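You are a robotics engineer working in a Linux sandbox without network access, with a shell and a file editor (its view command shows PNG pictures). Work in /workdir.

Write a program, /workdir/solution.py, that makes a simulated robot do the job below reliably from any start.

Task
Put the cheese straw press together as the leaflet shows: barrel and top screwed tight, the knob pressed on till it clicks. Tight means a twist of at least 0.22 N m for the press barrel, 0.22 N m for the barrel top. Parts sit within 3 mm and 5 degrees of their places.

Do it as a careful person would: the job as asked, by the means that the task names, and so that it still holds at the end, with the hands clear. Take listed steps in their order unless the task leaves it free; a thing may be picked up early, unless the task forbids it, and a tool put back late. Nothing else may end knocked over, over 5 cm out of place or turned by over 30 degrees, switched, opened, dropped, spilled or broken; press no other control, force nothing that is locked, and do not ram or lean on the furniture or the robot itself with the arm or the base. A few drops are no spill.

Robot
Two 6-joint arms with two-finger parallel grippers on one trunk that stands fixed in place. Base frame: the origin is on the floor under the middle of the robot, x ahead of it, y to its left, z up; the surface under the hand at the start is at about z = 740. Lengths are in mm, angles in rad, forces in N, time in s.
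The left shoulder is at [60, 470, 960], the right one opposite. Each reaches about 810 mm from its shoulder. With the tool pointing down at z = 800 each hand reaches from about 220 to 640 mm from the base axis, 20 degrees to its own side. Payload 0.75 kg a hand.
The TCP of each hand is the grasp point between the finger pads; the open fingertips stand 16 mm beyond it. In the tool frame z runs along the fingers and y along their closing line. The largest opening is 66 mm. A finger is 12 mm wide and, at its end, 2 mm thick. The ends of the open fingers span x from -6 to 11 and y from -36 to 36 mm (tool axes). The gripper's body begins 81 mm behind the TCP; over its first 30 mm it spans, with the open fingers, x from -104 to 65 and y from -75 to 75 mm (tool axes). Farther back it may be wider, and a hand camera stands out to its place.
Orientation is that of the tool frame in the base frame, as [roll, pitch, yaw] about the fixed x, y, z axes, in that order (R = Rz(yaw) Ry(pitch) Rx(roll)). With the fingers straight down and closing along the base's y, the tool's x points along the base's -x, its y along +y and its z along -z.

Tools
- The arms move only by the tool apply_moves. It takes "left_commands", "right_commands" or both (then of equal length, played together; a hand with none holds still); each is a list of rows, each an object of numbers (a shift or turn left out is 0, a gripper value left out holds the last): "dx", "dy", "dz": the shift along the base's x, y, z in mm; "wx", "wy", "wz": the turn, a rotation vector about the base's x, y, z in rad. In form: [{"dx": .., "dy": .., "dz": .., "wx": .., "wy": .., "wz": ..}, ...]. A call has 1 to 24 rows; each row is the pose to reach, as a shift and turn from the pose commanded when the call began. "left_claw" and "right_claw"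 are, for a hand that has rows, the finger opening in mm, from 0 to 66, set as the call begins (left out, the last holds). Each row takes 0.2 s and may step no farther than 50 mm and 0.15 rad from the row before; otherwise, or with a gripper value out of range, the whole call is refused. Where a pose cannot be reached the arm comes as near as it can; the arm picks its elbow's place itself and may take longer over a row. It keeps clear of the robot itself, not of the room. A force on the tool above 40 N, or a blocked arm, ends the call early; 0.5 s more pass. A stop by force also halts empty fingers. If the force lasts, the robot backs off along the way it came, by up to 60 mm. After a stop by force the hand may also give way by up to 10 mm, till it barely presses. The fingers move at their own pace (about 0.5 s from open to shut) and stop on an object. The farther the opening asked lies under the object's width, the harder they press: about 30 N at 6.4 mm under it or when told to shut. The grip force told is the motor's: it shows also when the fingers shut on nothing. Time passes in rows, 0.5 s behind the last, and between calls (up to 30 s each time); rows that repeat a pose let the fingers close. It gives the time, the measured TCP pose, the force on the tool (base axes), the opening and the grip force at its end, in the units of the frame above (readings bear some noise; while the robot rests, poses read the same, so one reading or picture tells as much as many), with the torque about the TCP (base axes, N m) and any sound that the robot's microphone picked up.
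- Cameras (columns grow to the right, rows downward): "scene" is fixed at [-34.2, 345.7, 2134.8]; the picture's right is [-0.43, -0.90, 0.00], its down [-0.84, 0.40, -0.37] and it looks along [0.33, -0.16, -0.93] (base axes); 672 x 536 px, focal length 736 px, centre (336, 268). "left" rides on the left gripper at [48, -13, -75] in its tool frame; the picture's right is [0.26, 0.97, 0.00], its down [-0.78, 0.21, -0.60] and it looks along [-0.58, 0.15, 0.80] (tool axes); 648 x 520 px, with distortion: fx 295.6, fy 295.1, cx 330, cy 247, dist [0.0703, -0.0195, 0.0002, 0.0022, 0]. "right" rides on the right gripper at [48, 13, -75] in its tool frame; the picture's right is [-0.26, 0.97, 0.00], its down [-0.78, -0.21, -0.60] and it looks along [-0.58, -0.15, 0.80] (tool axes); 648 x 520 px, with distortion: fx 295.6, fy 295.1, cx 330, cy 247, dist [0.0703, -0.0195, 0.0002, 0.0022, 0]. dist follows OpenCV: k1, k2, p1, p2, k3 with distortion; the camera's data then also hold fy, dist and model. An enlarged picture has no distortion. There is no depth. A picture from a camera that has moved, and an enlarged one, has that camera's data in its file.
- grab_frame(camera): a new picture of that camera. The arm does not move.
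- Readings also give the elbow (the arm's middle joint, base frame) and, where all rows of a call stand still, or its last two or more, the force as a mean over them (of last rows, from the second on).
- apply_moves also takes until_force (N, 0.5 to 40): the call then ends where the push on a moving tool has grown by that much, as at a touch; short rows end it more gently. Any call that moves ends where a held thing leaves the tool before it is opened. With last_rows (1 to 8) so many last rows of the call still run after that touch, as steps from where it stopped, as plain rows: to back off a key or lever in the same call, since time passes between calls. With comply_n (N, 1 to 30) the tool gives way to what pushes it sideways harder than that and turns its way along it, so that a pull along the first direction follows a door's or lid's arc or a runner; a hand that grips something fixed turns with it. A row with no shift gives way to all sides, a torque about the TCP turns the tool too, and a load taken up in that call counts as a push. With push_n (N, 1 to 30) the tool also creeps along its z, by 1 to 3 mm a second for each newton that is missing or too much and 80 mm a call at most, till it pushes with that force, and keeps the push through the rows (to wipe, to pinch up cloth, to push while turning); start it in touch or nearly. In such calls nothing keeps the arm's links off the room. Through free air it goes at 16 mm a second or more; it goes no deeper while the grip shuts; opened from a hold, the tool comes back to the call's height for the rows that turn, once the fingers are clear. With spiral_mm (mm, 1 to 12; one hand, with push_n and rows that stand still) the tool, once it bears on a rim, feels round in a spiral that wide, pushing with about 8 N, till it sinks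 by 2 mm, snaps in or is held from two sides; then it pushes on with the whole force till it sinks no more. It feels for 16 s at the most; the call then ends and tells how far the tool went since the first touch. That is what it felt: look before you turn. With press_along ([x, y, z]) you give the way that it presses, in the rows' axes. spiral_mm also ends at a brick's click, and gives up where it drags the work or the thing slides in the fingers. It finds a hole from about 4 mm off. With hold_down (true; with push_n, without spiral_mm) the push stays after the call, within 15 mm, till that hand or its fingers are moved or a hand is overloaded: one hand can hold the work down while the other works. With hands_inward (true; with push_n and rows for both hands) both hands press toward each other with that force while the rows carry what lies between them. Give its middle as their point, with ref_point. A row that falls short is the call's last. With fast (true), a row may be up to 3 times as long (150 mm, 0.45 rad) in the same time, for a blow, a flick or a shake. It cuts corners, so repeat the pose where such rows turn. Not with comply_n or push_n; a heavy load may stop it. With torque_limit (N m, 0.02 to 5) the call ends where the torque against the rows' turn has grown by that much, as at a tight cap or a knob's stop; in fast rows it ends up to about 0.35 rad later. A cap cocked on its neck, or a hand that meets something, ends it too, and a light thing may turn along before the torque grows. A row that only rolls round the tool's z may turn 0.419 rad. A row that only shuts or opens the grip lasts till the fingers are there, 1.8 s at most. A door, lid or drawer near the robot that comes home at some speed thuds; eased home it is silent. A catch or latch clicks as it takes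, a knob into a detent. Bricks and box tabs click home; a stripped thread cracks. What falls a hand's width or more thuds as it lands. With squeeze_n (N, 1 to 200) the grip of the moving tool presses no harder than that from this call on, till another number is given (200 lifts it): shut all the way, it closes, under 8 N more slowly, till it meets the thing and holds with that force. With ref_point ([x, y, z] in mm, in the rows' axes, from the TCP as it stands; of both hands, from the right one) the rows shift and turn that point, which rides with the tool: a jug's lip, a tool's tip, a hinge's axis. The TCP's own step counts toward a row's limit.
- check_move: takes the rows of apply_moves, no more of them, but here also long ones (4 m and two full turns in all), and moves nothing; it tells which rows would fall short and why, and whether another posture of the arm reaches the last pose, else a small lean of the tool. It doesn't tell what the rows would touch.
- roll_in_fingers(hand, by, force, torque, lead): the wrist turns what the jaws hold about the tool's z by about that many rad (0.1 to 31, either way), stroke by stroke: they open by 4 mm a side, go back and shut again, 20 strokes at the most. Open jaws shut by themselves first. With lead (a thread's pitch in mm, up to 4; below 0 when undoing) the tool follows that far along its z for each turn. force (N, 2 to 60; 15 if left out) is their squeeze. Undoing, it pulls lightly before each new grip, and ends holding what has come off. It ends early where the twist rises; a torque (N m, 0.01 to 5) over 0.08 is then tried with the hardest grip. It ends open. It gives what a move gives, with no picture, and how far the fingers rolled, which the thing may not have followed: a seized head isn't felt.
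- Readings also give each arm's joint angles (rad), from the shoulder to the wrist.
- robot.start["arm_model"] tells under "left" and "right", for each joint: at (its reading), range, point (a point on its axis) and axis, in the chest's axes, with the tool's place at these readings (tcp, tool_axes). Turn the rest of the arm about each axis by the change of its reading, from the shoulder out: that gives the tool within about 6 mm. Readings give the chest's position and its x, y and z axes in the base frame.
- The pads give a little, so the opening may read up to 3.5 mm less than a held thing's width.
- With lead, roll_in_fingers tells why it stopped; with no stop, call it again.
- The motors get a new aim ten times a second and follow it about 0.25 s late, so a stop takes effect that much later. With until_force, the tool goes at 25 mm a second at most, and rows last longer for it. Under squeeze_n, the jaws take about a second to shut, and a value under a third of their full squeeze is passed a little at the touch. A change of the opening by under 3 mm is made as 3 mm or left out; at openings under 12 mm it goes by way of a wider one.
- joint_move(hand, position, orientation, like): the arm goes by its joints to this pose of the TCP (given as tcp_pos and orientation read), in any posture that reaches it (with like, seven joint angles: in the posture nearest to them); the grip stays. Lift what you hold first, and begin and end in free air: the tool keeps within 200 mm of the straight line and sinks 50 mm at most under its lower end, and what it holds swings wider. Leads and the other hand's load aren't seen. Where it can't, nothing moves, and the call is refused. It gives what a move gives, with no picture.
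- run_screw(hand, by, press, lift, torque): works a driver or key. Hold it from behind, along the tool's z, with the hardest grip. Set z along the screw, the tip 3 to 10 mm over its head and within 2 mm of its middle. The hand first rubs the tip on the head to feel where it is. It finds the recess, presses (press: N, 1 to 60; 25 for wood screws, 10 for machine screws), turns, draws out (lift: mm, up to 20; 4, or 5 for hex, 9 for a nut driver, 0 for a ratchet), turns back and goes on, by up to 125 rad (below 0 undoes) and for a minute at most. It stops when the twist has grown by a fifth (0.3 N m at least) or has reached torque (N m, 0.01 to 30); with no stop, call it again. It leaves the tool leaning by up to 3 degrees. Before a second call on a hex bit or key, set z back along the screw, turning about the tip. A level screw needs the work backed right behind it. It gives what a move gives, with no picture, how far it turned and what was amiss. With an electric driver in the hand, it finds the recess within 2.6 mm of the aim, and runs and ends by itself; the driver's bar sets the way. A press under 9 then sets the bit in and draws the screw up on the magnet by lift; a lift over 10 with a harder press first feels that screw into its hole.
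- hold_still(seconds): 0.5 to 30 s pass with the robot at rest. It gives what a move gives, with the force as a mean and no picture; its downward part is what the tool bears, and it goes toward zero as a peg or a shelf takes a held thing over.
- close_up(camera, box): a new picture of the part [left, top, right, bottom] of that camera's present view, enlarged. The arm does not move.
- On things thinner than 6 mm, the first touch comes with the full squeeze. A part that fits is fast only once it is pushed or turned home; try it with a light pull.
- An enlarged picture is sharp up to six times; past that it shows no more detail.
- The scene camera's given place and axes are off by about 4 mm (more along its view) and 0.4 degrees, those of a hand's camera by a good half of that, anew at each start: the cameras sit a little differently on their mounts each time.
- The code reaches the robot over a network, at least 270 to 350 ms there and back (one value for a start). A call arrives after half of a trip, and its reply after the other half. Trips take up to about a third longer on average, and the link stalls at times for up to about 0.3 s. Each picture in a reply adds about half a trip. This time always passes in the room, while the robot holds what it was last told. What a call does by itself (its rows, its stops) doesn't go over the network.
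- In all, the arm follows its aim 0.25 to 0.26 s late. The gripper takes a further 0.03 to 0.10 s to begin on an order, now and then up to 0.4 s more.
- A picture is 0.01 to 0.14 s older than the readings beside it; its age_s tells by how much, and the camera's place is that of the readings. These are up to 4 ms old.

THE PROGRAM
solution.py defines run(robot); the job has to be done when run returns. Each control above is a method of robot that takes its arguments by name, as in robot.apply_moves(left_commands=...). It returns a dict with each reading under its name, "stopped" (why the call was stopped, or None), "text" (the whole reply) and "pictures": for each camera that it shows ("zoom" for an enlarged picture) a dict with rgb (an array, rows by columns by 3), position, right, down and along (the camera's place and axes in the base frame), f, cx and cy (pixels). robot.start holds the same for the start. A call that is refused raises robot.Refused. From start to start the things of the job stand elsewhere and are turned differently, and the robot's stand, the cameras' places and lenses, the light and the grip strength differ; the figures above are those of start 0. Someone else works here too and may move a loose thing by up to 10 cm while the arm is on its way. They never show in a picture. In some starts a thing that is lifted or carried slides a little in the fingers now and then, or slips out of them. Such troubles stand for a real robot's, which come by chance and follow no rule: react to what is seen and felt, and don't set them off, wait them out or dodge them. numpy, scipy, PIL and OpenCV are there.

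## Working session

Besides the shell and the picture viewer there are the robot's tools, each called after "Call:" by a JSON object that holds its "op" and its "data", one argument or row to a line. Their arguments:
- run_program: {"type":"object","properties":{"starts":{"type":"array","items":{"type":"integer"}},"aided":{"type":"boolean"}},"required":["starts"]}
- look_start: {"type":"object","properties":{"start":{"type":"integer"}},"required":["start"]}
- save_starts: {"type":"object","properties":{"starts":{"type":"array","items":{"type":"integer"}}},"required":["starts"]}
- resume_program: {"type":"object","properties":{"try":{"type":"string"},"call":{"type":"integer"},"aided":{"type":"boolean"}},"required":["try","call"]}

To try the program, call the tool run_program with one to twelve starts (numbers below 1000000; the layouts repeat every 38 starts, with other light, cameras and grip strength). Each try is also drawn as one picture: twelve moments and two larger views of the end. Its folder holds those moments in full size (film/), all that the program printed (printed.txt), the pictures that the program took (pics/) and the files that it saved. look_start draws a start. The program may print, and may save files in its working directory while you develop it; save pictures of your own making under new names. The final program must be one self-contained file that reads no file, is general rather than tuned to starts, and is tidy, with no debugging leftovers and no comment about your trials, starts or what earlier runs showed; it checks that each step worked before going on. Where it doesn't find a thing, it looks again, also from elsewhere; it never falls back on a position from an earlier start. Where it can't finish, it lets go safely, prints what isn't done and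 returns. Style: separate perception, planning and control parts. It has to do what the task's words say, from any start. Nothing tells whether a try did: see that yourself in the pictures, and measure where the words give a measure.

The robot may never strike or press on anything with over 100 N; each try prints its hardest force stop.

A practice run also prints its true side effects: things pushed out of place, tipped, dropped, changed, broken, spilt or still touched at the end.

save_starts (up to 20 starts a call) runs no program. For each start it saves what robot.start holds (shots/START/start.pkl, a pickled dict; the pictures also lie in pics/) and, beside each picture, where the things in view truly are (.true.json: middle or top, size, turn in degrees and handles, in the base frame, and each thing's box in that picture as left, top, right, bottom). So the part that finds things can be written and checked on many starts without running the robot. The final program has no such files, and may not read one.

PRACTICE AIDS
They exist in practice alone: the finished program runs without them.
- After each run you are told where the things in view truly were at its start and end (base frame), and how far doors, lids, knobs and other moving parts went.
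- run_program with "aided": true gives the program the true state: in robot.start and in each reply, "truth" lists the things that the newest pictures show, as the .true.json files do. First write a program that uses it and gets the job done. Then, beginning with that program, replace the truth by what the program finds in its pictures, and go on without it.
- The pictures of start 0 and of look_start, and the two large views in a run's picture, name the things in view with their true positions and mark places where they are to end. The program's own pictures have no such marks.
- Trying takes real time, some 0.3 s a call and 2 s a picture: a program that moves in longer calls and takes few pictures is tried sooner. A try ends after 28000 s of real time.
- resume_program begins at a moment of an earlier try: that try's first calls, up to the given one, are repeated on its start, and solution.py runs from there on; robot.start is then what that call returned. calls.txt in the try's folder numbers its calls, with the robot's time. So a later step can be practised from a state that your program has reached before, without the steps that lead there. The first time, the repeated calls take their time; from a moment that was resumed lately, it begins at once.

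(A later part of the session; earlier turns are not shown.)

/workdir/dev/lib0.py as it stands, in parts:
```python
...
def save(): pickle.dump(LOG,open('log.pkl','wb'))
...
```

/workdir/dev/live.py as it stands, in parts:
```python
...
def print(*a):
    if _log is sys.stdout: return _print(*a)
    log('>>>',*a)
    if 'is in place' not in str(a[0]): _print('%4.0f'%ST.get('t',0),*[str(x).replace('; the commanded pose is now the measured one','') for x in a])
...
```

```bash
cd /workdir && wc -l src/*.py && cat src/70_job.py
```

```text
   135 src/00_geometry.py
    96 src/10_kinematics.py
   327 src/20_shapes.py
   142 src/30_views.py
   183 src/35_calibration.py
   119 src/40_outline.py
   405 src/45_finding.py
   199 src/50_routes.py
   231 src/55_grasps.py
   267 src/60_control.py
   450 src/65_cell.py
   487 src/70_job.py
  3041 total
# ======================================================================================
# The job
# ======================================================================================

PITCH = 3.0
SNUG, JUST_TIGHT, TIGHT, TWIST_PER_RAD = 0.13, 0.29, 0.33, 3.6
STROKE, LONG_STEP = 5.8, 0.72
RING_GRIP = 26.0
RING_STANCES = ((1.2, 46.0), (1.26, 53.0), (1.34, 63.0), (1.5, 82.0))
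BARREL_STANCES = ((1.5, 82.0), (1.42, 82.0), (1.5, 76.0), (1.5, 88.0), (1.42, 76.0), (1.42, 88.0))
MARKERS = ("ring", "barrel", "top")


class Seat:
    """Heights of a part's foot over the ring's: where it enters, where it comes to rest, and where it ends.

    A part that the fingers cannot take all the way in is let go at a greater height.
    """

    def __init__(self, mouth, rest, home, let_go=None):
        self.mouth, self.rest, self.home, self.let_go = mouth, rest, home, let_go or rest


SEATS = {
    "ring": Seat(0.0, 0.0, 0.0),
    "die": Seat(36.0, 13.0, 13.0, let_go=31.0),
    "barrel": Seat(36.0, 34.0, 25.0),
    "plunger": Seat(135.0, 15.5, 15.5),
    "yoke": Seat(135.0, 113.5, 113.5),
    "top": Seat(167.5, 132.5, 123.5),
    "collar": Seat(179.0, 140.5, 140.5),
    "knob": Seat(179.0, 169.0, 168.0),
}


class Press:
    """The press, built up on its ring in the leaflet's order."""

    def __init__(self, cell):
        self.cell, self.rig, self.parts = cell, cell.rig, cell.world.parts
        self.arm = cell.left
        self.fitted = cell.world.fitted
        self.site = None

    @property
    def loose(self):
        return [part for part in self.parts.values() if part not in self.fitted]

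    @property
    def height(self):
        return max(SEATS[part.name].home + part.shape.height for part in self.fitted)

    def set_site(self, site):
        self.site = np.array(site)
        for part in self.fitted:
            part.stand_at(self.site + SEATS[part.name].home * UP)

    # ---- where the press stands ----

    def stacks(self, newest):
        """The ways the press may look while it is not known whether its newest part is on, and how far."""
        if newest is None:
            return [self.fitted]
        seat = SEATS[newest.name]
        axes = np.eye(3) if newest.frame is None else turn_onto(newest.frame[:3, 2], UP) @ newest.frame[:3, :3]
        return [self.fitted] + [self.fitted + [Part(newest.shape, pose(self.site + height * UP, axes))]
                                for height in {seat.rest, seat.home}]

    def sight(self, reach, newest=None):
        """Correct the site by a picture from where the left hand is; gives the picture, or None if the press is not in it."""
        stacks, fits = self.stacks(newest), []
        markers = [[part for part in stack if part.name in MARKERS][-1] for stack in stacks]
        view = self.rig.look("left", np.vstack([part.rims for part in (markers[0], stacks[-1][-1])]), reach + 8.0)
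        for stack, marker in zip(stacks, markers):
            screens = [part for part in (*stack, self.arm.held) if part is not marker and part is not None]
            fits.append(fit_upright(marker, view, screens, reach))
        fit = max(fits, key=merit)
        if merit(fit) < 0.4:
            return None
        self.set_site(np.append(fit.part.at(fit.part.shape.height)[:2], self.site[2]))
        return view

    def look_over(self, newest=None):
        """Look at the press from above with the empty hand, from farther off if it has been moved."""
        height = max(part.rims[:, 2].max() for part in self.stacks(newest)[-1] if part.name != "plunger") - self.site[2]
        for distance, reach in ((170.0, 9.0), (330.0, 125.0), (260.0, 40.0), (400.0, 125.0)):
            if not self.cell.go_and_see(self.arm, self.site + height * UP, (distance, distance + 60.0)):
                continue
            view = self.sight(reach, newest)
            if view is not None and reach > 20.0:
                self.cell.go_and_see(self.arm, self.site + height * UP, (170.0, 230.0))
                view = self.sight(12.0, newest)
            if view is not None:
                return view
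        raise Trouble("the press is not to be seen where it stood")

    def plan_holder(self, site, but=(), stances=BARREL_STANCES):
        right = self.cell.right
        return best_aim(right, holder_aims(right.kin, site, stances), self.cell.space(right, 66.0, but), margin=3.0)

    def is_in_reach(self, site, spare=0.0):
        """Whether both hands can do their work at a site once it is clear, the right one with some reach to spare."""
        right = self.cell.right.kin
        return (DOWN_REACH[0] - 6.0 < level_reach(self.arm.kin, site) < DOWN_REACH[1] + 6.0
                and abs(self.cell.world.board_gap(site)) > 33.0 and level_reach(right, site) + spare < 790.0
                and all(self.plan_holder(site + off * heading(bearing(right, site)), self.parts.values()) is not None
                        for off in {spare, 0.0}))

    def blockers(self, site, spare=0.0):
        column = site + np.outer(np.arange(5.0, 180.0, 10.0), UP)
        return [part for part in self.loose if part.name != "ring"
                and part.distance(column).min() < spare + (85.0 if part.rims[:, 2].max() > TABLE_Z + 90.0 else 42.0)]

    def suits(self, site):
        return not self.blockers(site) and self.is_in_reach(site)

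    def sites(self, others):
        """The best spots for the ring, with what speaks against each, counting the parts that are in the way."""
        cell = self.cell

        def drawback(spot):
            left, right = (level_reach(arm.kin, spot) for arm in cell.arms)
            return 2.0 * len(self.blockers(spot, 16.0)) + 0.015 * (
                max(0.0, abs(left - 430.0) - 60.0) + max(0.0, abs(right - 720.0) - 40.0)
                + max(0.0, cell.world.table_low[0] + 180.0 - spot[0]))

        spots = cheapest_first((cost + drawback(spot), spot) for cost, spot in free_spots(
            cell.world, self.parts["ring"], self.arm.kin, others))
        return list(itertools.islice((entry for entry in spots if self.is_in_reach(entry[1], 12.0)), 16))

    def free_sites(self):
        return [entry for entry in self.sites(self.cell.neighbours(self.parts["ring"])) if not self.blockers(entry[1], 10.0)]

    def lifts(self):
        """Spots to move the press to once the barrel is on, level with its site, and stances for taking its ring there.

        Those come first for which it is lifted and moved least.
        """
        board_gap, barrel = self.cell.world.board_gap, self.parts["barrel"]
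        choices = cheapest_first((norm(shift) + 4.0 * stance[1] - 8.0 * spare, self.site + shift, stance, spare)
                                 for shift in level_shifts(60.0, 10.0) for stance in RING_STANCES for spare in (15.0, 0.0))
        return ((spot, [stance]) for _, spot, stance, spare in choices if board_gap(spot) * board_gap(self.site) > 0.0
                and set(self.blockers(spot)) <= {barrel} and self.is_in_reach(spot, spare))

    def found(self):
        """Have the ring stand where the press can be built on it, clearing a site first if few are free."""
        cell, ring = self.cell, self.parts["ring"]
        for _ in range(10):
            if ring.tilt < 0.1 and self.suits(ring.frame[:3, 3]):
                cell.go_and_see(self.arm, ring.at(ring.shape.height), (160.0, 220.0, 300.0))
                if cell.inspect(self.arm, ring) and ring.tilt < 0.1 and self.suits(ring.frame[:3, 3]):
                    self.fitted.append(ring)
                    return self.set_site(ring.frame[:3, 3])
            elif len(self.free_sites()) < 3 and any(cell.take_away(part, site) for _, site in self.sites([])[::3]
                                                    for part in self.blockers(site, 16.0)):
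                continue
            elif cell.is_covered(ring, self.loose) or not cell.restand(ring, self.free_sites):
                cell.shift_aside(ring, self.loose)
        raise Trouble("the ring cannot be stood where both hands reach it")

    # ---- putting a part on ----

    def present(self, part):
        """Hold the part beside the press, and see how it lies in the fingers and where the press stands.

        If the press has been moved, the part is stood well away from wherever it may be now.
        """
        cell, arm, seat = self.cell, self.arm, SEATS[part.name]
        rise = self.height + 12.0 - seat.let_go
        laden, asides = cell.space(arm), {}

        def can_look(aim):
            for lift, side in itertools.product((8.0, 70.0, 130.0), (65.0, -80.0)):
                for joints in postures(arm.kin, shifted(aim.tool, (rise + lift) * UP + side * aim.tool[:3, 1]), arm.joints)[:1]:
                    if laden.clearance([joints])[0] > 16.0:
                        asides[aim.tool.tobytes()] = joints
                        return True
            return False

        aims = list(placing_aims(arm.kin, arm.hold, self.site + seat.let_go * UP, rise * UP))
        for aim in aims if part.shape.wings is not None else ():
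            aim.cost += 3.0 * abs((aim.tool @ arm.hold)[:3, 0] @ heading(bearing(cell.right.kin, self.site)))
        plan = best_aim(arm, aims, cell.space(arm, arm.wide, self.fitted, laden=False), margin=3.0, usable=can_look)
        if plan is None:
            raise Trouble("there is no room to put the %s on" % part.name)
        cell.travel(arm, asides[plan.tool.tobytes()])
        if not cell.measure_hold(arm):
            raise Trouble("it is not clear how the %s lies in the fingers" % part.name)
        too_deep = GRIPS[part.name].fitting - transform(inverse(arm.hold), PAD)[2]
        if too_deep > (6.0 if seat.let_go == seat.rest else 3.0) or arm.hold[2, 2] > -0.96:
            raise Trouble("the %s has shifted too far in the fingers" % part.name)
        if self.sight(9.0) is None and self.sight(30.0) is None:
            cell.stand(arm, [(cost, spot) for cost, spot in cell.spots_for(part) if norm(spot - self.site) > 180.0])
            raise Trouble("the press is not where it stood")

    def sink(self, tool, seat, feel):
        """Lower the held part from its seat's mouth, given the tool's pose for height 0; False if it jams."""
        arm = self.arm
        for height in np.arange(seat.mouth - 8.0, seat.let_go + 4.0, -30.0):
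            goal = shifted(tool, height * UP)
            if arm.advance(goal, -UP) > 4.5 and not (feel and arm.feel_in(goal)):
                return False
        goal, beyond = shifted(tool, seat.let_go * UP), 2.0 * (seat.let_go == seat.rest)
        short = arm.advance(goal, -UP, beyond)
        if short > 1.8 and beyond:
            short = arm.advance(goal, -UP, beyond + min(short + 1.0, 5.0))
        return short < np.clip((seat.mouth - seat.let_go) / 2.0, 3.8, 5.5) or (feel and arm.feel_in(goal))

    def put_on(self, part):
        arm, seat = self.arm, SEATS[part.name]
        for attempt in range(3):
            self.present(part)
            tool = upright_tool(arm.tool, arm.hold, self.site)
            clear = shifted(tool, (self.height + 12.0) * UP)
            self.cell.go(arm, arm.joints_for(clear, arm.joints))
            arm.line_up(shifted(tool, (seat.mouth + 5.0) * UP), -UP)
            self.rig.sounds.clear()
            self.cell.check_hold(arm)
            if self.sink(tool, seat, attempt > 0):
                return self.cell.release(arm)
            print("The %s does not go in; trying again." % part.name)
            arm.glide(clear)
        raise Trouble("the %s does not go in" % part.name)

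    def pull_out(self, die):
        """Lift a die that is wedged in the ring out of it."""
        cell, arm = self.cell, self.arm
        arm.wide = opening_for(DIE_WALL)
        plan = best_aim(arm, pinching_aims(die), cell.space(arm, arm.wide, [die, *self.fitted]))
        if plan is not None:
            cell.travel(arm, plan.before, arm.wide)
            cell.close_in(die, plan, watch=False)
            arm.glide(shifted(arm.tool, 30.0 * unit(die.frame[:3, 2] + UP)), SLOW)

    def holds_die(self, die):
        """Whether the die lies in the ring; one that is cocked there is taken out."""
        ring, view = self.parts["ring"], self.look_over(die)
        if brass_share(ring, view) < 0.5:
            return False
        die.frame = pose(self.site + SEATS["die"].home * UP)
        height, flat = star_height(die.frame, view, np.arange(-5.0, 30.0))
        frame, cocked = fit_cocked(ring, view)
        if flat > min(0.65, cocked) and height < 6.5:
            return True
        die.frame = frame
        self.pull_out(die)
        raise Trouble("the die lay cocked in the ring")

    def height_of(self, part):
        """How high the part's foot is on the press, or None if it does not sit on it straight."""
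        seat = SEATS[part.name]
        if part.name == "die":
            return seat.home if self.holds_die(part) else None
        view = self.look_over(part)
        fit = fit_on_axis(part.shape, self.site, {seat.rest, seat.home}, view, self.fitted)
        if merit(fit) < 0.33 or norm((fit.part.middle - self.site)[:2]) > 4.0 or fit.part.tilt > 0.1:
            return None
        part.frame = fit.part.frame
        return part.frame[2, 3] - self.site[2]

    # ---- making parts fast ----

    def take_rim(self, part, centred):
        """Grip a part that stands on the press, the wrist wound back for a full stroke.

        Either the wrist's axis lies on the part's, or the middle of the pads does, which holds better.
        """
        arm, grip = self.arm, GRIPS[part.name]
        arm.wide = 66.0
        for attempt in range(3):
            joints = arm.joints_for(pose(part.at(grip.fitting + PAD[2] + 1.5 * attempt), tool_axes(0.0)), arm.resting)
            joints[5] = -arm.kin.sense * STROKE / 2.0
            tool = arm.kin.forward(joints) @ pose([-PAD[0] * centred, 0.0, 0.0])
            if norm((tool - arm.tool)[:3, 3]) > 20.0:
                self.cell.travel(arm, arm.joints_for(shifted(tool, 40.0 * UP), joints), 66.0)
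            else:
                arm.follow(joint_path(arm.joints, arm.joints_for(shifted(tool, 12.0 * UP), joints)))
            arm.line_up(tool, -UP, 1.2)
            if arm.grip(grip.width):
                return
            arm.let_go()
        raise Trouble("the %s cannot be gripped to turn it" % part.name)

    def twist(self, tool, first, last, push):
        """Turn the gripped part on from one angle to another, pushing it down; gives the twist that it then takes."""
        arm = self.arm
        rows = 6 if last - first > 0.4 else 3
        arm.bear_down([tool @ pose(axes=rot_z(turn)) for turn in np.linspace(first, last, rows + 1)[1:]], push)
        readings = [-arm.torque @ arm.tool[:3, 2]]
        while np.mean(readings) > SNUG and len(readings) < 3:
            self.rig.call("hold_still", seconds=0.5)
            readings.append(-arm.torque @ arm.tool[:3, 2])
        return float(np.mean(readings))

    def stroke(self, push, free_turn, enough):
        """Turn the gripped part till it takes enough twist, slips or the wrist is wound up.

        Past the turn that is surely free, the steps are short.  Gives the turn and the greatest twist.
        """
        arm = self.arm
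        tool, width, turned, twists = arm.tool, arm.opening, 0.0, [0.0]
        while twists[-1] < enough and min(twists[-5:]) < SNUG and arm.opening > width - 2.5:
            is_free = turned + LONG_STEP < free_turn and twists[-1] < SNUG
            step = LONG_STEP if is_free else (TIGHT + 0.07 - twists[-1]) / TWIST_PER_RAD
            if turned + step > STROKE:
                break
            twists.append(self.twist(tool, turned, turned + step, push))
            turned += step
        return turned, max(twists)

    def gap(self, part):
        """How far a part on the press still has to go down."""
        return part.frame[2, 3] - self.site[2] - SEATS[part.name].home

    def screw(self, part, push, enough, centred=False):
        """Grip a part, screw it on by one stroke and see where it has got to; gives the greatest twist."""
        gap = self.gap(part)
        self.take_rim(part, centred)
        turned, twist = self.stroke(push, 2 * math.pi * (gap - 1.2) / PITCH, enough)
        self.arm.let_go()
        guess = Part(part.shape, shifted(part.frame, -min(PITCH * turned / (2 * math.pi), gap) * UP))
        fit = fit_upright(guess, self.rig.look("left", guess.rims, 12.0), self.fitted, 9.0, rise=1.0)
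        part.frame = fit.part.frame if merit(fit) > 0.33 else guess.frame
        self.set_site(np.append(part.at(part.shape.height)[:2], self.site[2]))
        return twist

    def run_down(self, barrel):
        """Screw the barrel down till it is snug, bearing down on it so that the table holds the ring."""
        for _ in range(7):
            gap = self.gap(barrel)
            if (self.screw(barrel, 15.0, SNUG) > SNUG or gap < 1.5) and self.gap(barrel) < 2.0:
                return
        raise Trouble("the barrel does not go down its thread")

    def plan_steadying(self, newest, choices, but=()):
        """The first spot, of a function's spots and stances, at which the right hand gets at the press, and its aim there."""
        for _ in range(4):
            for spot, stances in choices():
                plan = self.plan_holder(spot, but, stances)
                if plan is not None:
                    return spot, plan
            self.cell.back_off(self.arm, UP)
            self.cell.shift_aside(self.parts["ring"], [part for part in self.loose if part is not newest])
        raise Trouble("the right hand cannot get at the press")

    def steady(self, part, plan):
        """Take a part of the press from the side with the right hand, which is just before it."""
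        self.cell.right.wide = 66.0
        plan.notes.update(hold=inverse(plan.tool) @ part.frame, width=GRIPS[part.name].width)
        self.cell.close_in(part, plan, watch=False)

    def steady_ring(self, plan):
        """See where the ring hangs under the barrel in the left hand, and take it there with the right one."""
        ring, barrel = self.parts["ring"], self.parts["barrel"]
        self.cell.travel(self.cell.right, plan.before, 66.0)
        self.cell.measure_hold(self.arm)
        ring.frame = barrel.frame @ pose(-SEATS["barrel"].home * UP)
        fit = Fit(ring, [self.rig.look("right", ring.rims, 14.0)], pose_spread(2.5, 0.03), [barrel]).settle(ROUGH_REACHES)
        if fit.score > 0.4:
            ring.frame = fit.part.frame
        plan.tool = shifted(plan.tool, ring.at(RING_GRIP) - transform(plan.tool, PAD))
        self.steady(ring, plan)

    def tighten_barrel(self, barrel):
        """Lift the press a little so that the right hand can hold the ring against the twist; gives that twist."""
        cell, arm, right = self.cell, self.arm, self.cell.right
        self.run_down(barrel)
        spot, plan = self.plan_steadying(barrel, self.lifts, [*self.fitted, barrel])
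        lift = (plan.notes["height"] - RING_GRIP) * UP
        self.take_rim(barrel, True)
        arm.held, arm.hold, arm.width = barrel, inverse(arm.tool) @ barrel.frame, arm.opening
        try:
            tool = shifted(arm.tool, lift + spot - self.site)
            arm.glide(shifted(arm.tool, lift), SLOW)
            arm.line_up(tool, unit(spot - self.site + 0.1 * lift), 2.0)
            self.set_site(spot + lift)
            self.steady_ring(plan)
            return self.stroke(0.0, 0.0, TIGHT)[1]
        finally:
            right.let_go()
            cell.back_off(right, -right.tool[:3, 2])
            self.set_site(spot)
            if arm.held is not None:
                cell.measure_hold(arm)
                cell.set_down(arm, upright_tool(arm.tool, arm.hold, spot + SEATS["barrel"].home * UP), 10.0)

    def tighten_top(self, top):
        """Screw the top down while the right hand holds the barrel, never twisting it back; gives the greatest twist."""
        cell, right, twists = self.cell, self.cell.right, [0.0]
        plan = self.plan_steadying(top, lambda: [(self.site, BARREL_STANCES)])[1]
        cell.travel(right, plan.before, 66.0)
        self.steady(self.parts["barrel"], plan)
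        try:
            while len(twists) < 9 and max(twists) < TIGHT and min(twists[-3:]) < JUST_TIGHT:
                twists.append(self.screw(top, 5.0, TIGHT, twists[-1] > SNUG + 0.06))
            cell.back_off(self.arm, UP)
        finally:
            right.held = None
        cell.release(right)
        return max(twists)

    @property
    def clicked(self):
        return any("snap" in sound or "click" in sound for sound in self.rig.sounds)

    def push_home(self, knob):
        """Press on the knob with shut fingers, harder each time, until it clicks."""
        arm = self.arm
        axes = tool_axes(bearing(arm.kin, self.site))
        tool = pose(knob.at(knob.shape.height) - axes @ [PAD[0], 0.0, FINGERTIP], axes)
        self.cell.travel(arm, arm.joints_for(shifted(tool, 30.0 * UP), arm.resting), 0.0)
        arm.line_up(shifted(tool, 6.0 * UP), -UP)
        arm.advance(tool, -UP, 2.0)
        for force in (18.0, 25.0, 30.0, 34.0):
            if not self.clicked:
                arm.bear_down([tool] * 5, force)
        arm.bear_down([tool] * 3, 0.0)
        self.cell.back_off(arm, UP)
        if not self.clicked:
            raise Trouble("the knob does not click")

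    def fasten(self, part):
        if part.name != "knob":
            twist = self.tighten_barrel(part) if part.name == "barrel" else self.tighten_top(part)
            if twist < JUST_TIGHT:
                raise Trouble("the %s does not get tight" % part.name)
            print("The %s is tight at %.2f N m." % (part.name, twist))
        elif not self.clicked:
            self.push_home(part)

    # ---- the steps ----

    def add(self, part, again):
        """Put a part on the press and make it fast; after a mishap, first see whether it is on already."""
        cell, seat = self.cell, SEATS[part.name]
        height = self.height_of(part) if again and self.fitted else None
        cell.search()
        if height is None and len(self.fitted) == 1 and not self.suits(self.site):
            self.fitted.clear()
        if not self.fitted:
            self.found()
        if part in self.fitted:
            return
        if height is None or height > seat.rest + 4.0:
            cell.fetch(part, self.loose)
            self.put_on(part)
            height = self.height_of(part)
        if height is None or height > seat.rest + 4.0:
            raise Trouble("the %s does not sit right" % part.name)
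        if part.name in ("barrel", "top", "knob"):
            self.fasten(part)
            height = self.height_of(part)
            if height is None or abs(height - seat.home) > 3.5:
                raise Trouble("the %s has not gone home" % part.name)
        self.fitted.append(part)
        self.set_site(self.site)


def persist(cell, subject, tries, action):
    """Do something, getting the hands clear and beginning anew after each mishap."""
    for attempt in range(tries):
        try:
            if attempt:
                cell.recover()
            return action(attempt > 0)
        except Trouble as trouble:
            print("Trouble with the %s: %s." % (subject, trouble))
    raise Trouble("%d tries with the %s have failed" % (tries, subject))


def run(robot):
    cell = Cell(robot)
    press = Press(cell)
    try:
        persist(cell, "calibration", 2, lambda again: cell.calibrate())
        persist(cell, "survey", 3, lambda again: cell.survey())
        for name in SEATS:
            persist(cell, name, 7, functools.partial(press.add, cell.world.parts[name]))
            print("The %s is in place." % name)
        print("The press is put together.")
    except Exception as reason:
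        print("Stopping: %s.  Not done: %s." % (reason, ", ".join(part.name for part in press.loose)))
        with contextlib.suppress(Trouble):
            cell.recover()
    for arm in cell.arms:
        with contextlib.suppress(Trouble):
            cell.rest(arm)
```

```bash
cd /workdir && python - <<'E'
from PIL import Image, ImageDraw
import glob
fs=sorted(glob.glob('runs/063_start334/pics/*_zoom.png'))
fs=[f for f in fs if 160<=int(f.split('/')[-1][:3])<=332]
W=420
im=Image.new('RGB',(W*4,W*((len(fs)+3)//4)))
for i,f in enumerate(fs):
    a=Image.open(f).convert('RGB'); a.thumbnail((W,W))
    ImageDraw.Draw(a).text((4,4),f.split('/')[-1],fill=(255,255,0))
    im.paste(a,((i%4)*W,(i//4)*W))
im.save('/tmp/m334.png'); print(fs, im.size)
E
cat src/65_cell.py
```

```text
['runs/063_start334/pics/167_zoom.png', 'runs/063_start334/pics/182_zoom.png', 'runs/063_start334/pics/199_zoom.png', 'runs/063_start334/pics/236_zoom.png', 'runs/063_start334/pics/280_zoom.png', 'runs/063_start334/pics/292_zoom.png', 'runs/063_start334/pics/293_zoom.png', 'runs/063_start334/pics/310_zoom.png', 'runs/063_start334/pics/321_zoom.png', 'runs/063_start334/pics/323_zoom.png', 'runs/063_start334/pics/325_zoom.png', 'runs/063_start334/pics/327_zoom.png', 'runs/063_start334/pics/329_zoom.png', 'runs/063_start334/pics/331_zoom.png'] (1680, 1680)
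# ======================================================================================
# Control: getting about, looking for things and handling loose parts
# ======================================================================================

class Cell:
    """The two arms at the table.  One works at a time; the other rests unless it holds something."""

    def __init__(self, robot):
        self.rig, self.world = Rig(robot), World()
        self.left, self.right = self.arms = [self.rig.arms[hand] for hand in HANDS]
        self.page = None
        self.last_seen = {}
        for arm in self.arms:
            arm.resting = resting_joints(arm, self.world.obstacles(), self.rig.camera_frame("scene")[:3, 3])

    # ---- getting about ----

    def other(self, arm):
        return self.right if arm is self.left else self.left

    def space(self, arm, opening=None, but=(), laden=True, now=False, berth=0.0):
        """The room for an arm: as it is now, or once the other arm has made way."""
        other = self.other(arm)
        body = Balls(other.body(other.joints if now or other.held is not None else other.resting))
        load = transform(arm.hold, arm.held.shape.rims) if laden and arm.held is not None else None
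        return Space(arm, self.world.obstacles([*but, arm.held], berth) + [body], opening, load)

    def neighbours(self, *but):
        return [part for part in self.world.parts.values() if part.frame is not None and part not in but]

    def crowd(self, part):
        return [other for other in self.neighbours(part) if other.distance(part.rims).min() < 60.0]

    def go(self, arm, joints, claw=None):
        path = plan_route(self.space(arm, max(claw or 0.0, arm.opening), now=True), arm.joints, joints)
        if path is None:
            raise Trouble("there is no free way for the %s arm" % arm.hand)
        arm.traverse(path, claw)

    def back_off(self, arm, way, length=STAND_OFF):
        arm.follow(plan_way_out(self.space(arm, now=True), arm.joints, way, length), BRISK, rest=1)

    def rest(self, arm):
        if np.abs(arm.joints - arm.resting).max() > 0.08:
            self.go(arm, arm.resting)

    def travel(self, arm, joints, claw=None):
        """Go to some joints once the other arm has made way, for which it may need room itself."""
        other = self.other(arm)
        if other.held is None:
            try:
                self.rest(other)
            except Trouble:
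                self.rest(arm)
                self.rest(other)
        self.go(arm, joints, claw)

    def go_and_see(self, arm, point, distances, **options):
        """Take a hand's camera to where it sees a point, from the least distance that there is room for."""
        for distance in distances:
            for joints in vantages(self.space(arm, 66.0), arm.joints, point, distance, **options):
                self.travel(arm, joints, 66.0)
                return True
        return False

    def go_near(self, point, distances):
        """Have the nearer free hand see a point; gives its arm, or None."""
        def effort(arm):
            return norm(point - arm.kin.shoulder) + 0.3 * norm(point - arm.tool[:3, 3])

        return next((arm for arm in sorted(self.arms, key=effort)
                     if arm.held is None and self.go_and_see(arm, point, distances)), None)

    # ---- finding out where things are ----

    def calibrate(self):
        """Look at the leaflet from many postures, and work out the arms' and cameras' errors from that."""
        for arm in self.arms:
            self.rest(arm)
        whole = self.rig.look("scene")
        sheet = guess_leaflet(whole)
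        corners = [[x * LEAFLET_WIDTH, y * LEAFLET_LENGTH, 0.0] for x in (-0.5, 0.5) for y in (0.0, 1.0)]
        reference = self.rig.look("scene", transform(sheet, corners), 40.0)
        views = []
        for attempt in range(3):
            for arm in self.arms:
                for joints in leaflet_stations(self.space(arm), sheet, 10, attempt):
                    with contextlib.suppress(Trouble):
                        self.travel(arm, joints)
                        views.append(self.rig.look(arm.hand))
            matches = match_print(reference, views, sheet)
            if min(sum(match[0].camera == hand for match in matches) for hand in HANDS) < 6:
                continue
            self.rig.scene_error, page, misfit = calibrate(reference, matches, {a.hand: a.kin for a in self.arms}, sheet)
            if misfit < 0.4:
                whole.frame = whole.read_frame @ self.rig.scene_error
                self.place_leaflet(centre_leaflet(page, [match[0] for match in matches] + [whole]))
                return
        raise Trouble("the cameras could not be calibrated on the leaflet")

    def place_leaflet(self, page):
        self.page = page
        self.world.leaflet = Block(page @ pose([0.0, LEAFLET_LENGTH / 2.0, -100.0]),
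                                   [LEAFLET_WIDTH + 20.0, LEAFLET_LENGTH + 20.0, 210.0])

    def wide_look(self, camera, points=None, margin=0.0):
        """A picture to search in, with the arms and the leaflet left out."""
        view = self.rig.look(camera, points, margin)
        view.cover(leaflet_corners(self.page))
        for arm in self.arms:
            if arm.hand != camera:
                view.cover_balls(arm.body(arm.joints))
        return view

    def scene_views(self):
        for arm in self.arms:
            self.rest(arm)
        return [self.wide_look("scene", [x, y, TABLE_Z + 20.0], 170.0) for x in (370.0, 620.0)
                for y in (-280.0, 0.0, 280.0, 560.0)]

    def hand_view(self, point, distances, points=None, margin=0.0):
        """A picture of a place by the nearer free hand, in a list that is empty if neither gets there."""
        arm = self.go_near(point, distances)
        return [] if arm is None else [self.wide_look(arm.hand, points, margin)]

    def survey(self):
        """Find the table, the boards and all the parts."""
        views = self.scene_views()
        for arm, places in ((self.right, ((340, -200), (600, -200), (330, 0))),
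                            (self.left, ((340, 500), (600, 500), (600, 150), (340, 150)))):
            for x, y in places:
                point = np.array([x, y, TABLE_Z])
                swing = bearing(arm.kin, point)
                if self.go_and_see(arm, point, (400.0,), swings=(-swing, 0.0, -swing / 2.0)):
                    views.append(self.wide_look(arm.hand))
        self.rig.wood = wood_shades(views)
        for view in views:
            view.wood = self.rig.wood[view.camera]
        self.world.table_low, self.world.table_high = find_table(views)
        self.world.boards = find_boards(views, self.world)
        self.search(views)

    def lose(self, part):
        self.last_seen[part.name], part.frame = part.middle, None

    def search(self, views=()):
        """Look, from more and more places, until every part is found."""
        views, tried, area = list(views), [], None
        for attempt in range(16):
            missing = [name for name, part in self.world.parts.items() if part.frame is None]
            for name, fit in find_parts(missing, views, self.world, area).items() if views else ():
                if merit(fit) < SURE_FIT:
                    views += self.hand_view(fit.part.middle, (230.0, 300.0, 380.0), fit.part.rims, 30.0)
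                    fit = refit(fit.part, views[-1:], self.world)
                if fit is not None and merit(fit) > POOR_FIT:
                    self.world.parts[name].frame = fit.part.frame
                    missing.remove(name)
            if not missing:
                return
            if attempt % 6 == 2:
                views, area = views[-4:] + self.scene_views(), None
            else:
                tried.append(least_seen(views, self.world, self.last_seen.get(missing[0]), tried))
                views += self.hand_view(tried[-1], (340.0, 420.0))
                area = (tried[-1][:2] - 240.0, tried[-1][:2] + 240.0)
        raise Trouble("the %s cannot be found" % " and the ".join(missing))

    def inspect(self, arm, part):
        """Look closely at a part; if it has gone, search for it.  Tells whether it lay where it was thought to."""
        view = self.rig.look(arm.hand, part.rims, 14.0)
        fit = refit(part, [view], self.world, self.crowd(part))
        if fit is not None:
            part.frame = fit.part.frame
            return True
        self.lose(part)
        self.search()
        return norm(part.middle - self.last_seen[part.name]) < 6.0

    def measure_hold(self, arm):
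        """See how the part lies in the fingers; tells whether that could be made out."""
        self.check_hold(arm)
        view = self.rig.look(arm.hand, arm.held.rims, 10.0)
        view.doubt = 0.1
        fit = fit_held(arm.held, view)
        if fit.score > 0.33:
            arm.hold = inverse(view.tool) @ fit.part.frame
            arm.held.frame = arm.tool @ arm.hold
        return fit.score > 0.33

    def check_hold(self, arm):
        if arm.held is not None and arm.opening < arm.width - 6.0:
            part, arm.held = arm.held, None
            self.lose(part)
            raise Trouble("the %s has slipped out of the fingers" % part.name)

    # ---- handling loose parts ----

    def plan_grasp(self, arm, part, aims, width, usable=None):
        shun = [Berth(other, BERTH * (other in self.world.fitted)) for other in self.neighbours(part)]
        shun += self.world.boards * bool(part.rims[:, 2].min() < TABLE_Z + 5.0)
        return best_aim(arm, aims, self.space(arm, opening_for(width), berth=2.0), shun, usable=usable)

    def plan_fitting_grasp(self, part, may_stretch):
        """The left hand's grasp from straight above the part's top, with which it is put on."""
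        arm, grip = self.left, GRIPS[part.name]
        if squared_frame(part, arm.kin)[2, 2] < 0.75:
            return None
        plan = self.plan_grasp(arm, part, grasp_aims(part, arm.kin, (0.0,), (grip.fitting,), grip.width), grip.width)
        return plan if plan is not None and (may_stretch or plan.before[2] > BENT_ELBOW) else None

    def plan_moving_grasp(self, part, spots):
        """A grasp by either hand after which the part can be stood on one of some spots, or be handed over."""
        grip, upright = GRIPS[part.name], squared_frame(part, self.left.kin)[2, 2]
        plans = []
        for arm in self.arms:
            if upright < -0.75 and grip.upturned is not None:
                aims = grasp_aims(part, arm.kin, [math.pi - lean for lean in STANDING_LEANS[:4]], (grip.upturned,),
                                  grip.upturned_width)
                plans.append(self.plan_grasp(arm, part, aims, grip.upturned_width))
                continue
            space, known = self.space(arm, opening_for(grip.width), but=[part], berth=BERTH), {}

            def can_stand(aim):
                if aim.notes["kind"] not in known:
                    known[aim.notes["kind"]] = plan_standing(arm, aim.notes["hold"], spots, space) is not None
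                return known[aim.notes["kind"]]

            heights = grip.moving if upright < 0.75 or part.name != "plunger" else (grip.fitting,) + grip.moving
            aims = grasp_aims(part, arm.kin, STANDING_LEANS if upright > 0.75 else LYING_LEANS, heights, grip.width)
            plans.append(self.plan_grasp(arm, part, aims, grip.width, can_stand))
        return min(filter(None, plans), key=lambda plan: plan.cost, default=None)

    def plan_any_grasp(self, part):
        """A grasp from whichever side a hand gets at the part."""
        grip = GRIPS[part.name]
        choices = [(grip.moving, grip.width)] + [((grip.upturned,), grip.upturned_width)] * (grip.upturned is not None)
        plans = [self.plan_grasp(arm, part, skewed(grasp_aims(part, arm.kin, ANY_LEANS, heights, width)), width)
                 for arm in self.arms for heights, width in choices]
        return min(filter(None, plans), key=lambda plan: plan.cost, default=None)

    def look_closely(self, part):
        """Go and see a part with the nearer free hand."""
        arm = self.go_near(part.middle, (170.0, 230.0, 300.0))
        if arm is not None:
            self.inspect(arm, part)

    def pick(self, part, planner):
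        """Go to the part, look at it again and take it, as a planner says; gives the arm, or None for no grasp."""
        def is_near(plan):
            return (plan is not None and plan.arm is arm and np.abs(plan.before - arm.joints).max() < 0.3
                    and norm((arm.tool - arm.kin.forward(plan.before))[:3, 3]) < 14.0)

        for attempt in range(6):
            grasp = planner()
            if grasp is None:
                return None
            arm = grasp.arm
            arm.wide = opening_for(grasp.notes["width"])
            self.travel(arm, grasp.before, arm.wide)
            thought = Part(part.shape, part.frame)
            if not self.inspect(arm, part):
                continue
            fresh = planner()
            if is_near(fresh):
                grasp = fresh
            elif attempt and part.distance(thought.rims).max() < 2.5:
                grasp.tool = shifted(grasp.tool, part.middle - thought.middle)
            else:
                continue
            if self.close_in(part, grasp):
                arm.follow(raised(arm.kin, arm.joints, LIFT) or raised(arm.kin, arm.joints, LIFT / 3.0) or [arm.joints], BRISK)
                self.check_hold(arm)
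                return arm
        raise Trouble("the %s does not stay where it is seen" % part.name)

    def close_in(self, part, grasp, watch=True):
        """From just before a grasp, go in and shut the fingers; False if a last look shows that the part has gone."""
        arm, way = grasp.arm, -unit(grasp.back)
        arm.line_up(shifted(grasp.tool, -28.0 * way), way, 1.0)
        if watch and not is_still_there(part, self.rig.look(arm.hand, part.rims, 14.0), self.crowd(part)):
            self.back_off(arm, -way, STAND_OFF - 28.0)
            return False
        short = arm.advance(grasp.tool, way)
        if short > 1.5:
            short = arm.advance(grasp.tool, way, min(short + 1.0, 4.0))
        if short > 4.0:
            raise Trouble("the fingers do not get round the %s" % part.name)
        if not arm.grip(grasp.notes["width"]):
            raise Trouble("the fingers shut to %.0f mm on the %s" % (arm.opening, part.name))
        slip = transform(inverse(arm.tool), grasp.tool[:3, 3]) * [1.0, 0.0, 1.0]
        arm.held, arm.hold, arm.width = part, shifted(grasp.notes["hold"], slip), arm.opening
        part.frame = arm.tool @ arm.hold
        return True

    def spots_for(self, part, arm=None):
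        return free_spots(self.world, part, (arm or self.left).kin, self.neighbours(part))

    def halfway_spots(self, part):
        """Places for a part that is taken towards the left hand in more than one go."""
        kin = self.left.kin
        stands = part.tilt < 0.3 and all(arm.held is not part for arm in self.arms)
        return free_spots(self.world, part, kin, self.neighbours(part), level_reach(kin, part.middle) - 50.0 if stands else 1e3)

    def stand(self, arm, spots):
        """Stand the held part upright on one of some spots, and let go of it."""
        part = arm.held
        self.measure_hold(arm)
        space = self.space(arm, arm.wide, laden=False, berth=BERTH)
        plans = (plan_standing(arm, arm.hold, [(cost, spot + gap * UP) for cost, spot in choice], space, self.neighbours(part))
                 for choice in (spots, self.halfway_spots(part)) for gap in (0.0, 2.5, 5.0))
        plan = next(filter(None, plans), None)
        if plan is None:
            raise Trouble("there is no way to stand the %s up" % part.name)
        self.travel(arm, plan.before)
        self.measure_hold(arm)
        self.set_down(arm, upright_tool(arm.tool, arm.hold, plan.notes["place"]))
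        part.stand_at(np.append(part.frame[:2, 3], self.world.floors(part.middle, 0.0)[0]))

    def plan_laying(self, arm):
        """How to lay the held part down, best so that the hand can then take it the right way to stand it up."""
        part, grip = arm.held, GRIPS[arm.held.name]
        space = self.space(arm, arm.wide, laden=False, berth=BERTH)

        def can_take(aim):
            aims = grasp_aims(aim.notes["laid"], arm.kin, LYING_LEANS[1:2], grip.moving[:1], grip.width, (0.0, math.pi))
            return best_aim(arm, aims, space) is not None

        aims = list(laying_aims(self.world, part, arm.hold, self.spots_for(part, arm), self.neighbours(part)))
        return best_aim(arm, aims, space, self.neighbours(part), usable=can_take) or best_aim(arm, aims, space, margin=-3.0)

    def lay_down(self, arm):
        self.measure_hold(arm)
        part, plan = arm.held, self.plan_laying(arm)
        if plan is None:
            raise Trouble("there is no place to lay the %s down" % part.name)
        self.travel(arm, plan.before)
        self.measure_hold(arm)
        laid = plan.notes["laid"]
        axes = turn_onto(part.frame[:3, 2], laid.frame[:3, 2]) @ part.frame[:3, :3]
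        self.set_down(arm, pose(laid.frame[:3, 3], axes) @ inverse(arm.hold))

    def set_down(self, arm, tool, above=32.0):
        """Lower the held part till it bears on the table, which is sooner if it has slid in the fingers."""
        arm.line_up(shifted(tool, above * UP), -UP, 3.0)
        if not any(arm.advance(shifted(tool, height * UP), -UP) > 3.5 and arm.force[2] > 8.0
                   for height in (20.0, 9.0) if height < above - 5.0):
            if arm.advance(tool, -UP, 1.5) > 1.0 and arm.force[2] < 8.0:
                arm.advance(tool, -UP, 4.0)
        self.release(arm)

    def release(self, arm):
        self.check_hold(arm)
        arm.let_go()
        self.back_off(arm, -arm.tool[:3, 2])

    def hand_over(self, giver):
        """Pass a part that is held by its foot to the other hand, which takes it by its top."""
        part, taker = giver.held, self.other(giver)
        grip = GRIPS[part.name]
        taker.wide = opening_for(grip.width)

        def plan_taking(frame, tool):
            return best_aim(taker, taking_aims(frame, tool, grip), Space(taker, self.world.obstacles([part]), taker.wide))

        self.measure_hold(giver)
        plan = best_aim(giver, giving_aims(giver.hold, taker), self.space(giver), margin=30.0,
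                        usable=lambda aim: plan_taking(aim.notes["frame"], aim.tool) is not None)
        if plan is None:
            raise Trouble("there is no way to hand the %s over" % part.name)
        self.travel(giver, plan.before)
        giver.glide(plan.tool)
        for _ in range(2):
            self.measure_hold(giver)
            grasp = plan_taking(part.frame, giver.tool)
            if grasp is None:
                raise Trouble("the other hand cannot reach the %s" % part.name)
            self.travel(taker, grasp.before, taker.wide)
        fit = Fit(part, [self.rig.look(taker.hand, part.rims, 10.0)], pose_spread(1.5, 0.02)).settle(ROUGH_REACHES[3:])
        self.close_in(part, (fit.score > 0.4 and plan_taking(fit.part.frame, giver.tool)) or grasp, watch=False)
        self.release(giver)
        self.rest(giver)

    def restand(self, part, spots):
        """Stand a part upright on one of the spots that a function gives, or get a step nearer to that.

        Tells whether the part could be taken at all.
        """
        for choice in (spots, lambda: self.halfway_spots(part)):
            arm = self.pick(part, lambda: self.plan_moving_grasp(part, choice()))
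            if arm is not None:
                if arm.hold[2, 2] > 0.5:
                    self.hand_over(arm)
                    arm = self.other(arm)
                self.stand(arm, choice())
                return True
        arm = self.pick(part, lambda: self.plan_any_grasp(part)) if 0.7 < part.tilt < 2.4 else None
        if arm is not None:
            self.lay_down(arm)
        return arm is not None

    def take_away(self, part, place):
        """Stand a part well away from a place and from where it is; tells whether it could be taken."""
        return self.restand(part, lambda: [(cost, spot) for cost, spot in self.spots_for(part)
                                           if min(norm(spot - place), norm(spot - part.middle) + 50.0) > 150.0])

    def shift_aside(self, part, loose):
        """Stand the loose part that lies nearest to a part elsewhere."""
        gaps = cheapest_first((other.distance(part.rims).min(), other) for other in loose if other is not part)
        if not any(self.take_away(other, part.middle) for gap, other in gaps if gap < 150.0):
            raise Trouble("there is no way to get at the %s" % part.name)

    @staticmethod
    def is_covered(part, loose):
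        """Whether another loose part leans on this one."""
        return any(other is not part and other.tilt > 0.1 and other.distance(part.rims).min() < 4.0
                   and other.middle[2] > part.middle[2] for other in loose)

    def fetch(self, part, loose):
        """Get a part into the left hand, held from straight above its top; a stretched arm is the last resort."""
        for attempt in range(6):
            covered = self.is_covered(part, loose)
            if not covered and self.pick(part, lambda: self.plan_fitting_grasp(part, attempt > 2)):
                return
            if not covered and self.restand(part, lambda: self.spots_for(part)):
                continue
            if attempt % 2 == 0:
                self.look_closely(part)
            else:
                self.shift_aside(part, loose)
        raise Trouble("the %s cannot be taken from above" % part.name)

    def recover(self):
        """Get both hands empty and clear, and find again what has been lost."""
        self.rig.call("hold_still", seconds=0.8)
        for arm in self.arms:
            with contextlib.suppress(Trouble):
                self.check_hold(arm)
            if arm.held is None:
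                arm.let_go()
            if self.space(arm, laden=False).clearance([arm.joints])[0] < 25.0 or arm.held is not None:
                self.back_off(arm, UP if arm.held is not None else -arm.tool[:3, 2])
        for arm in self.arms:
            if arm.held is not None:
                try:
                    self.stand(arm, self.spots_for(arm.held))
                except Trouble:
                    self.check_hold(arm)
                    self.lay_down(arm)
```

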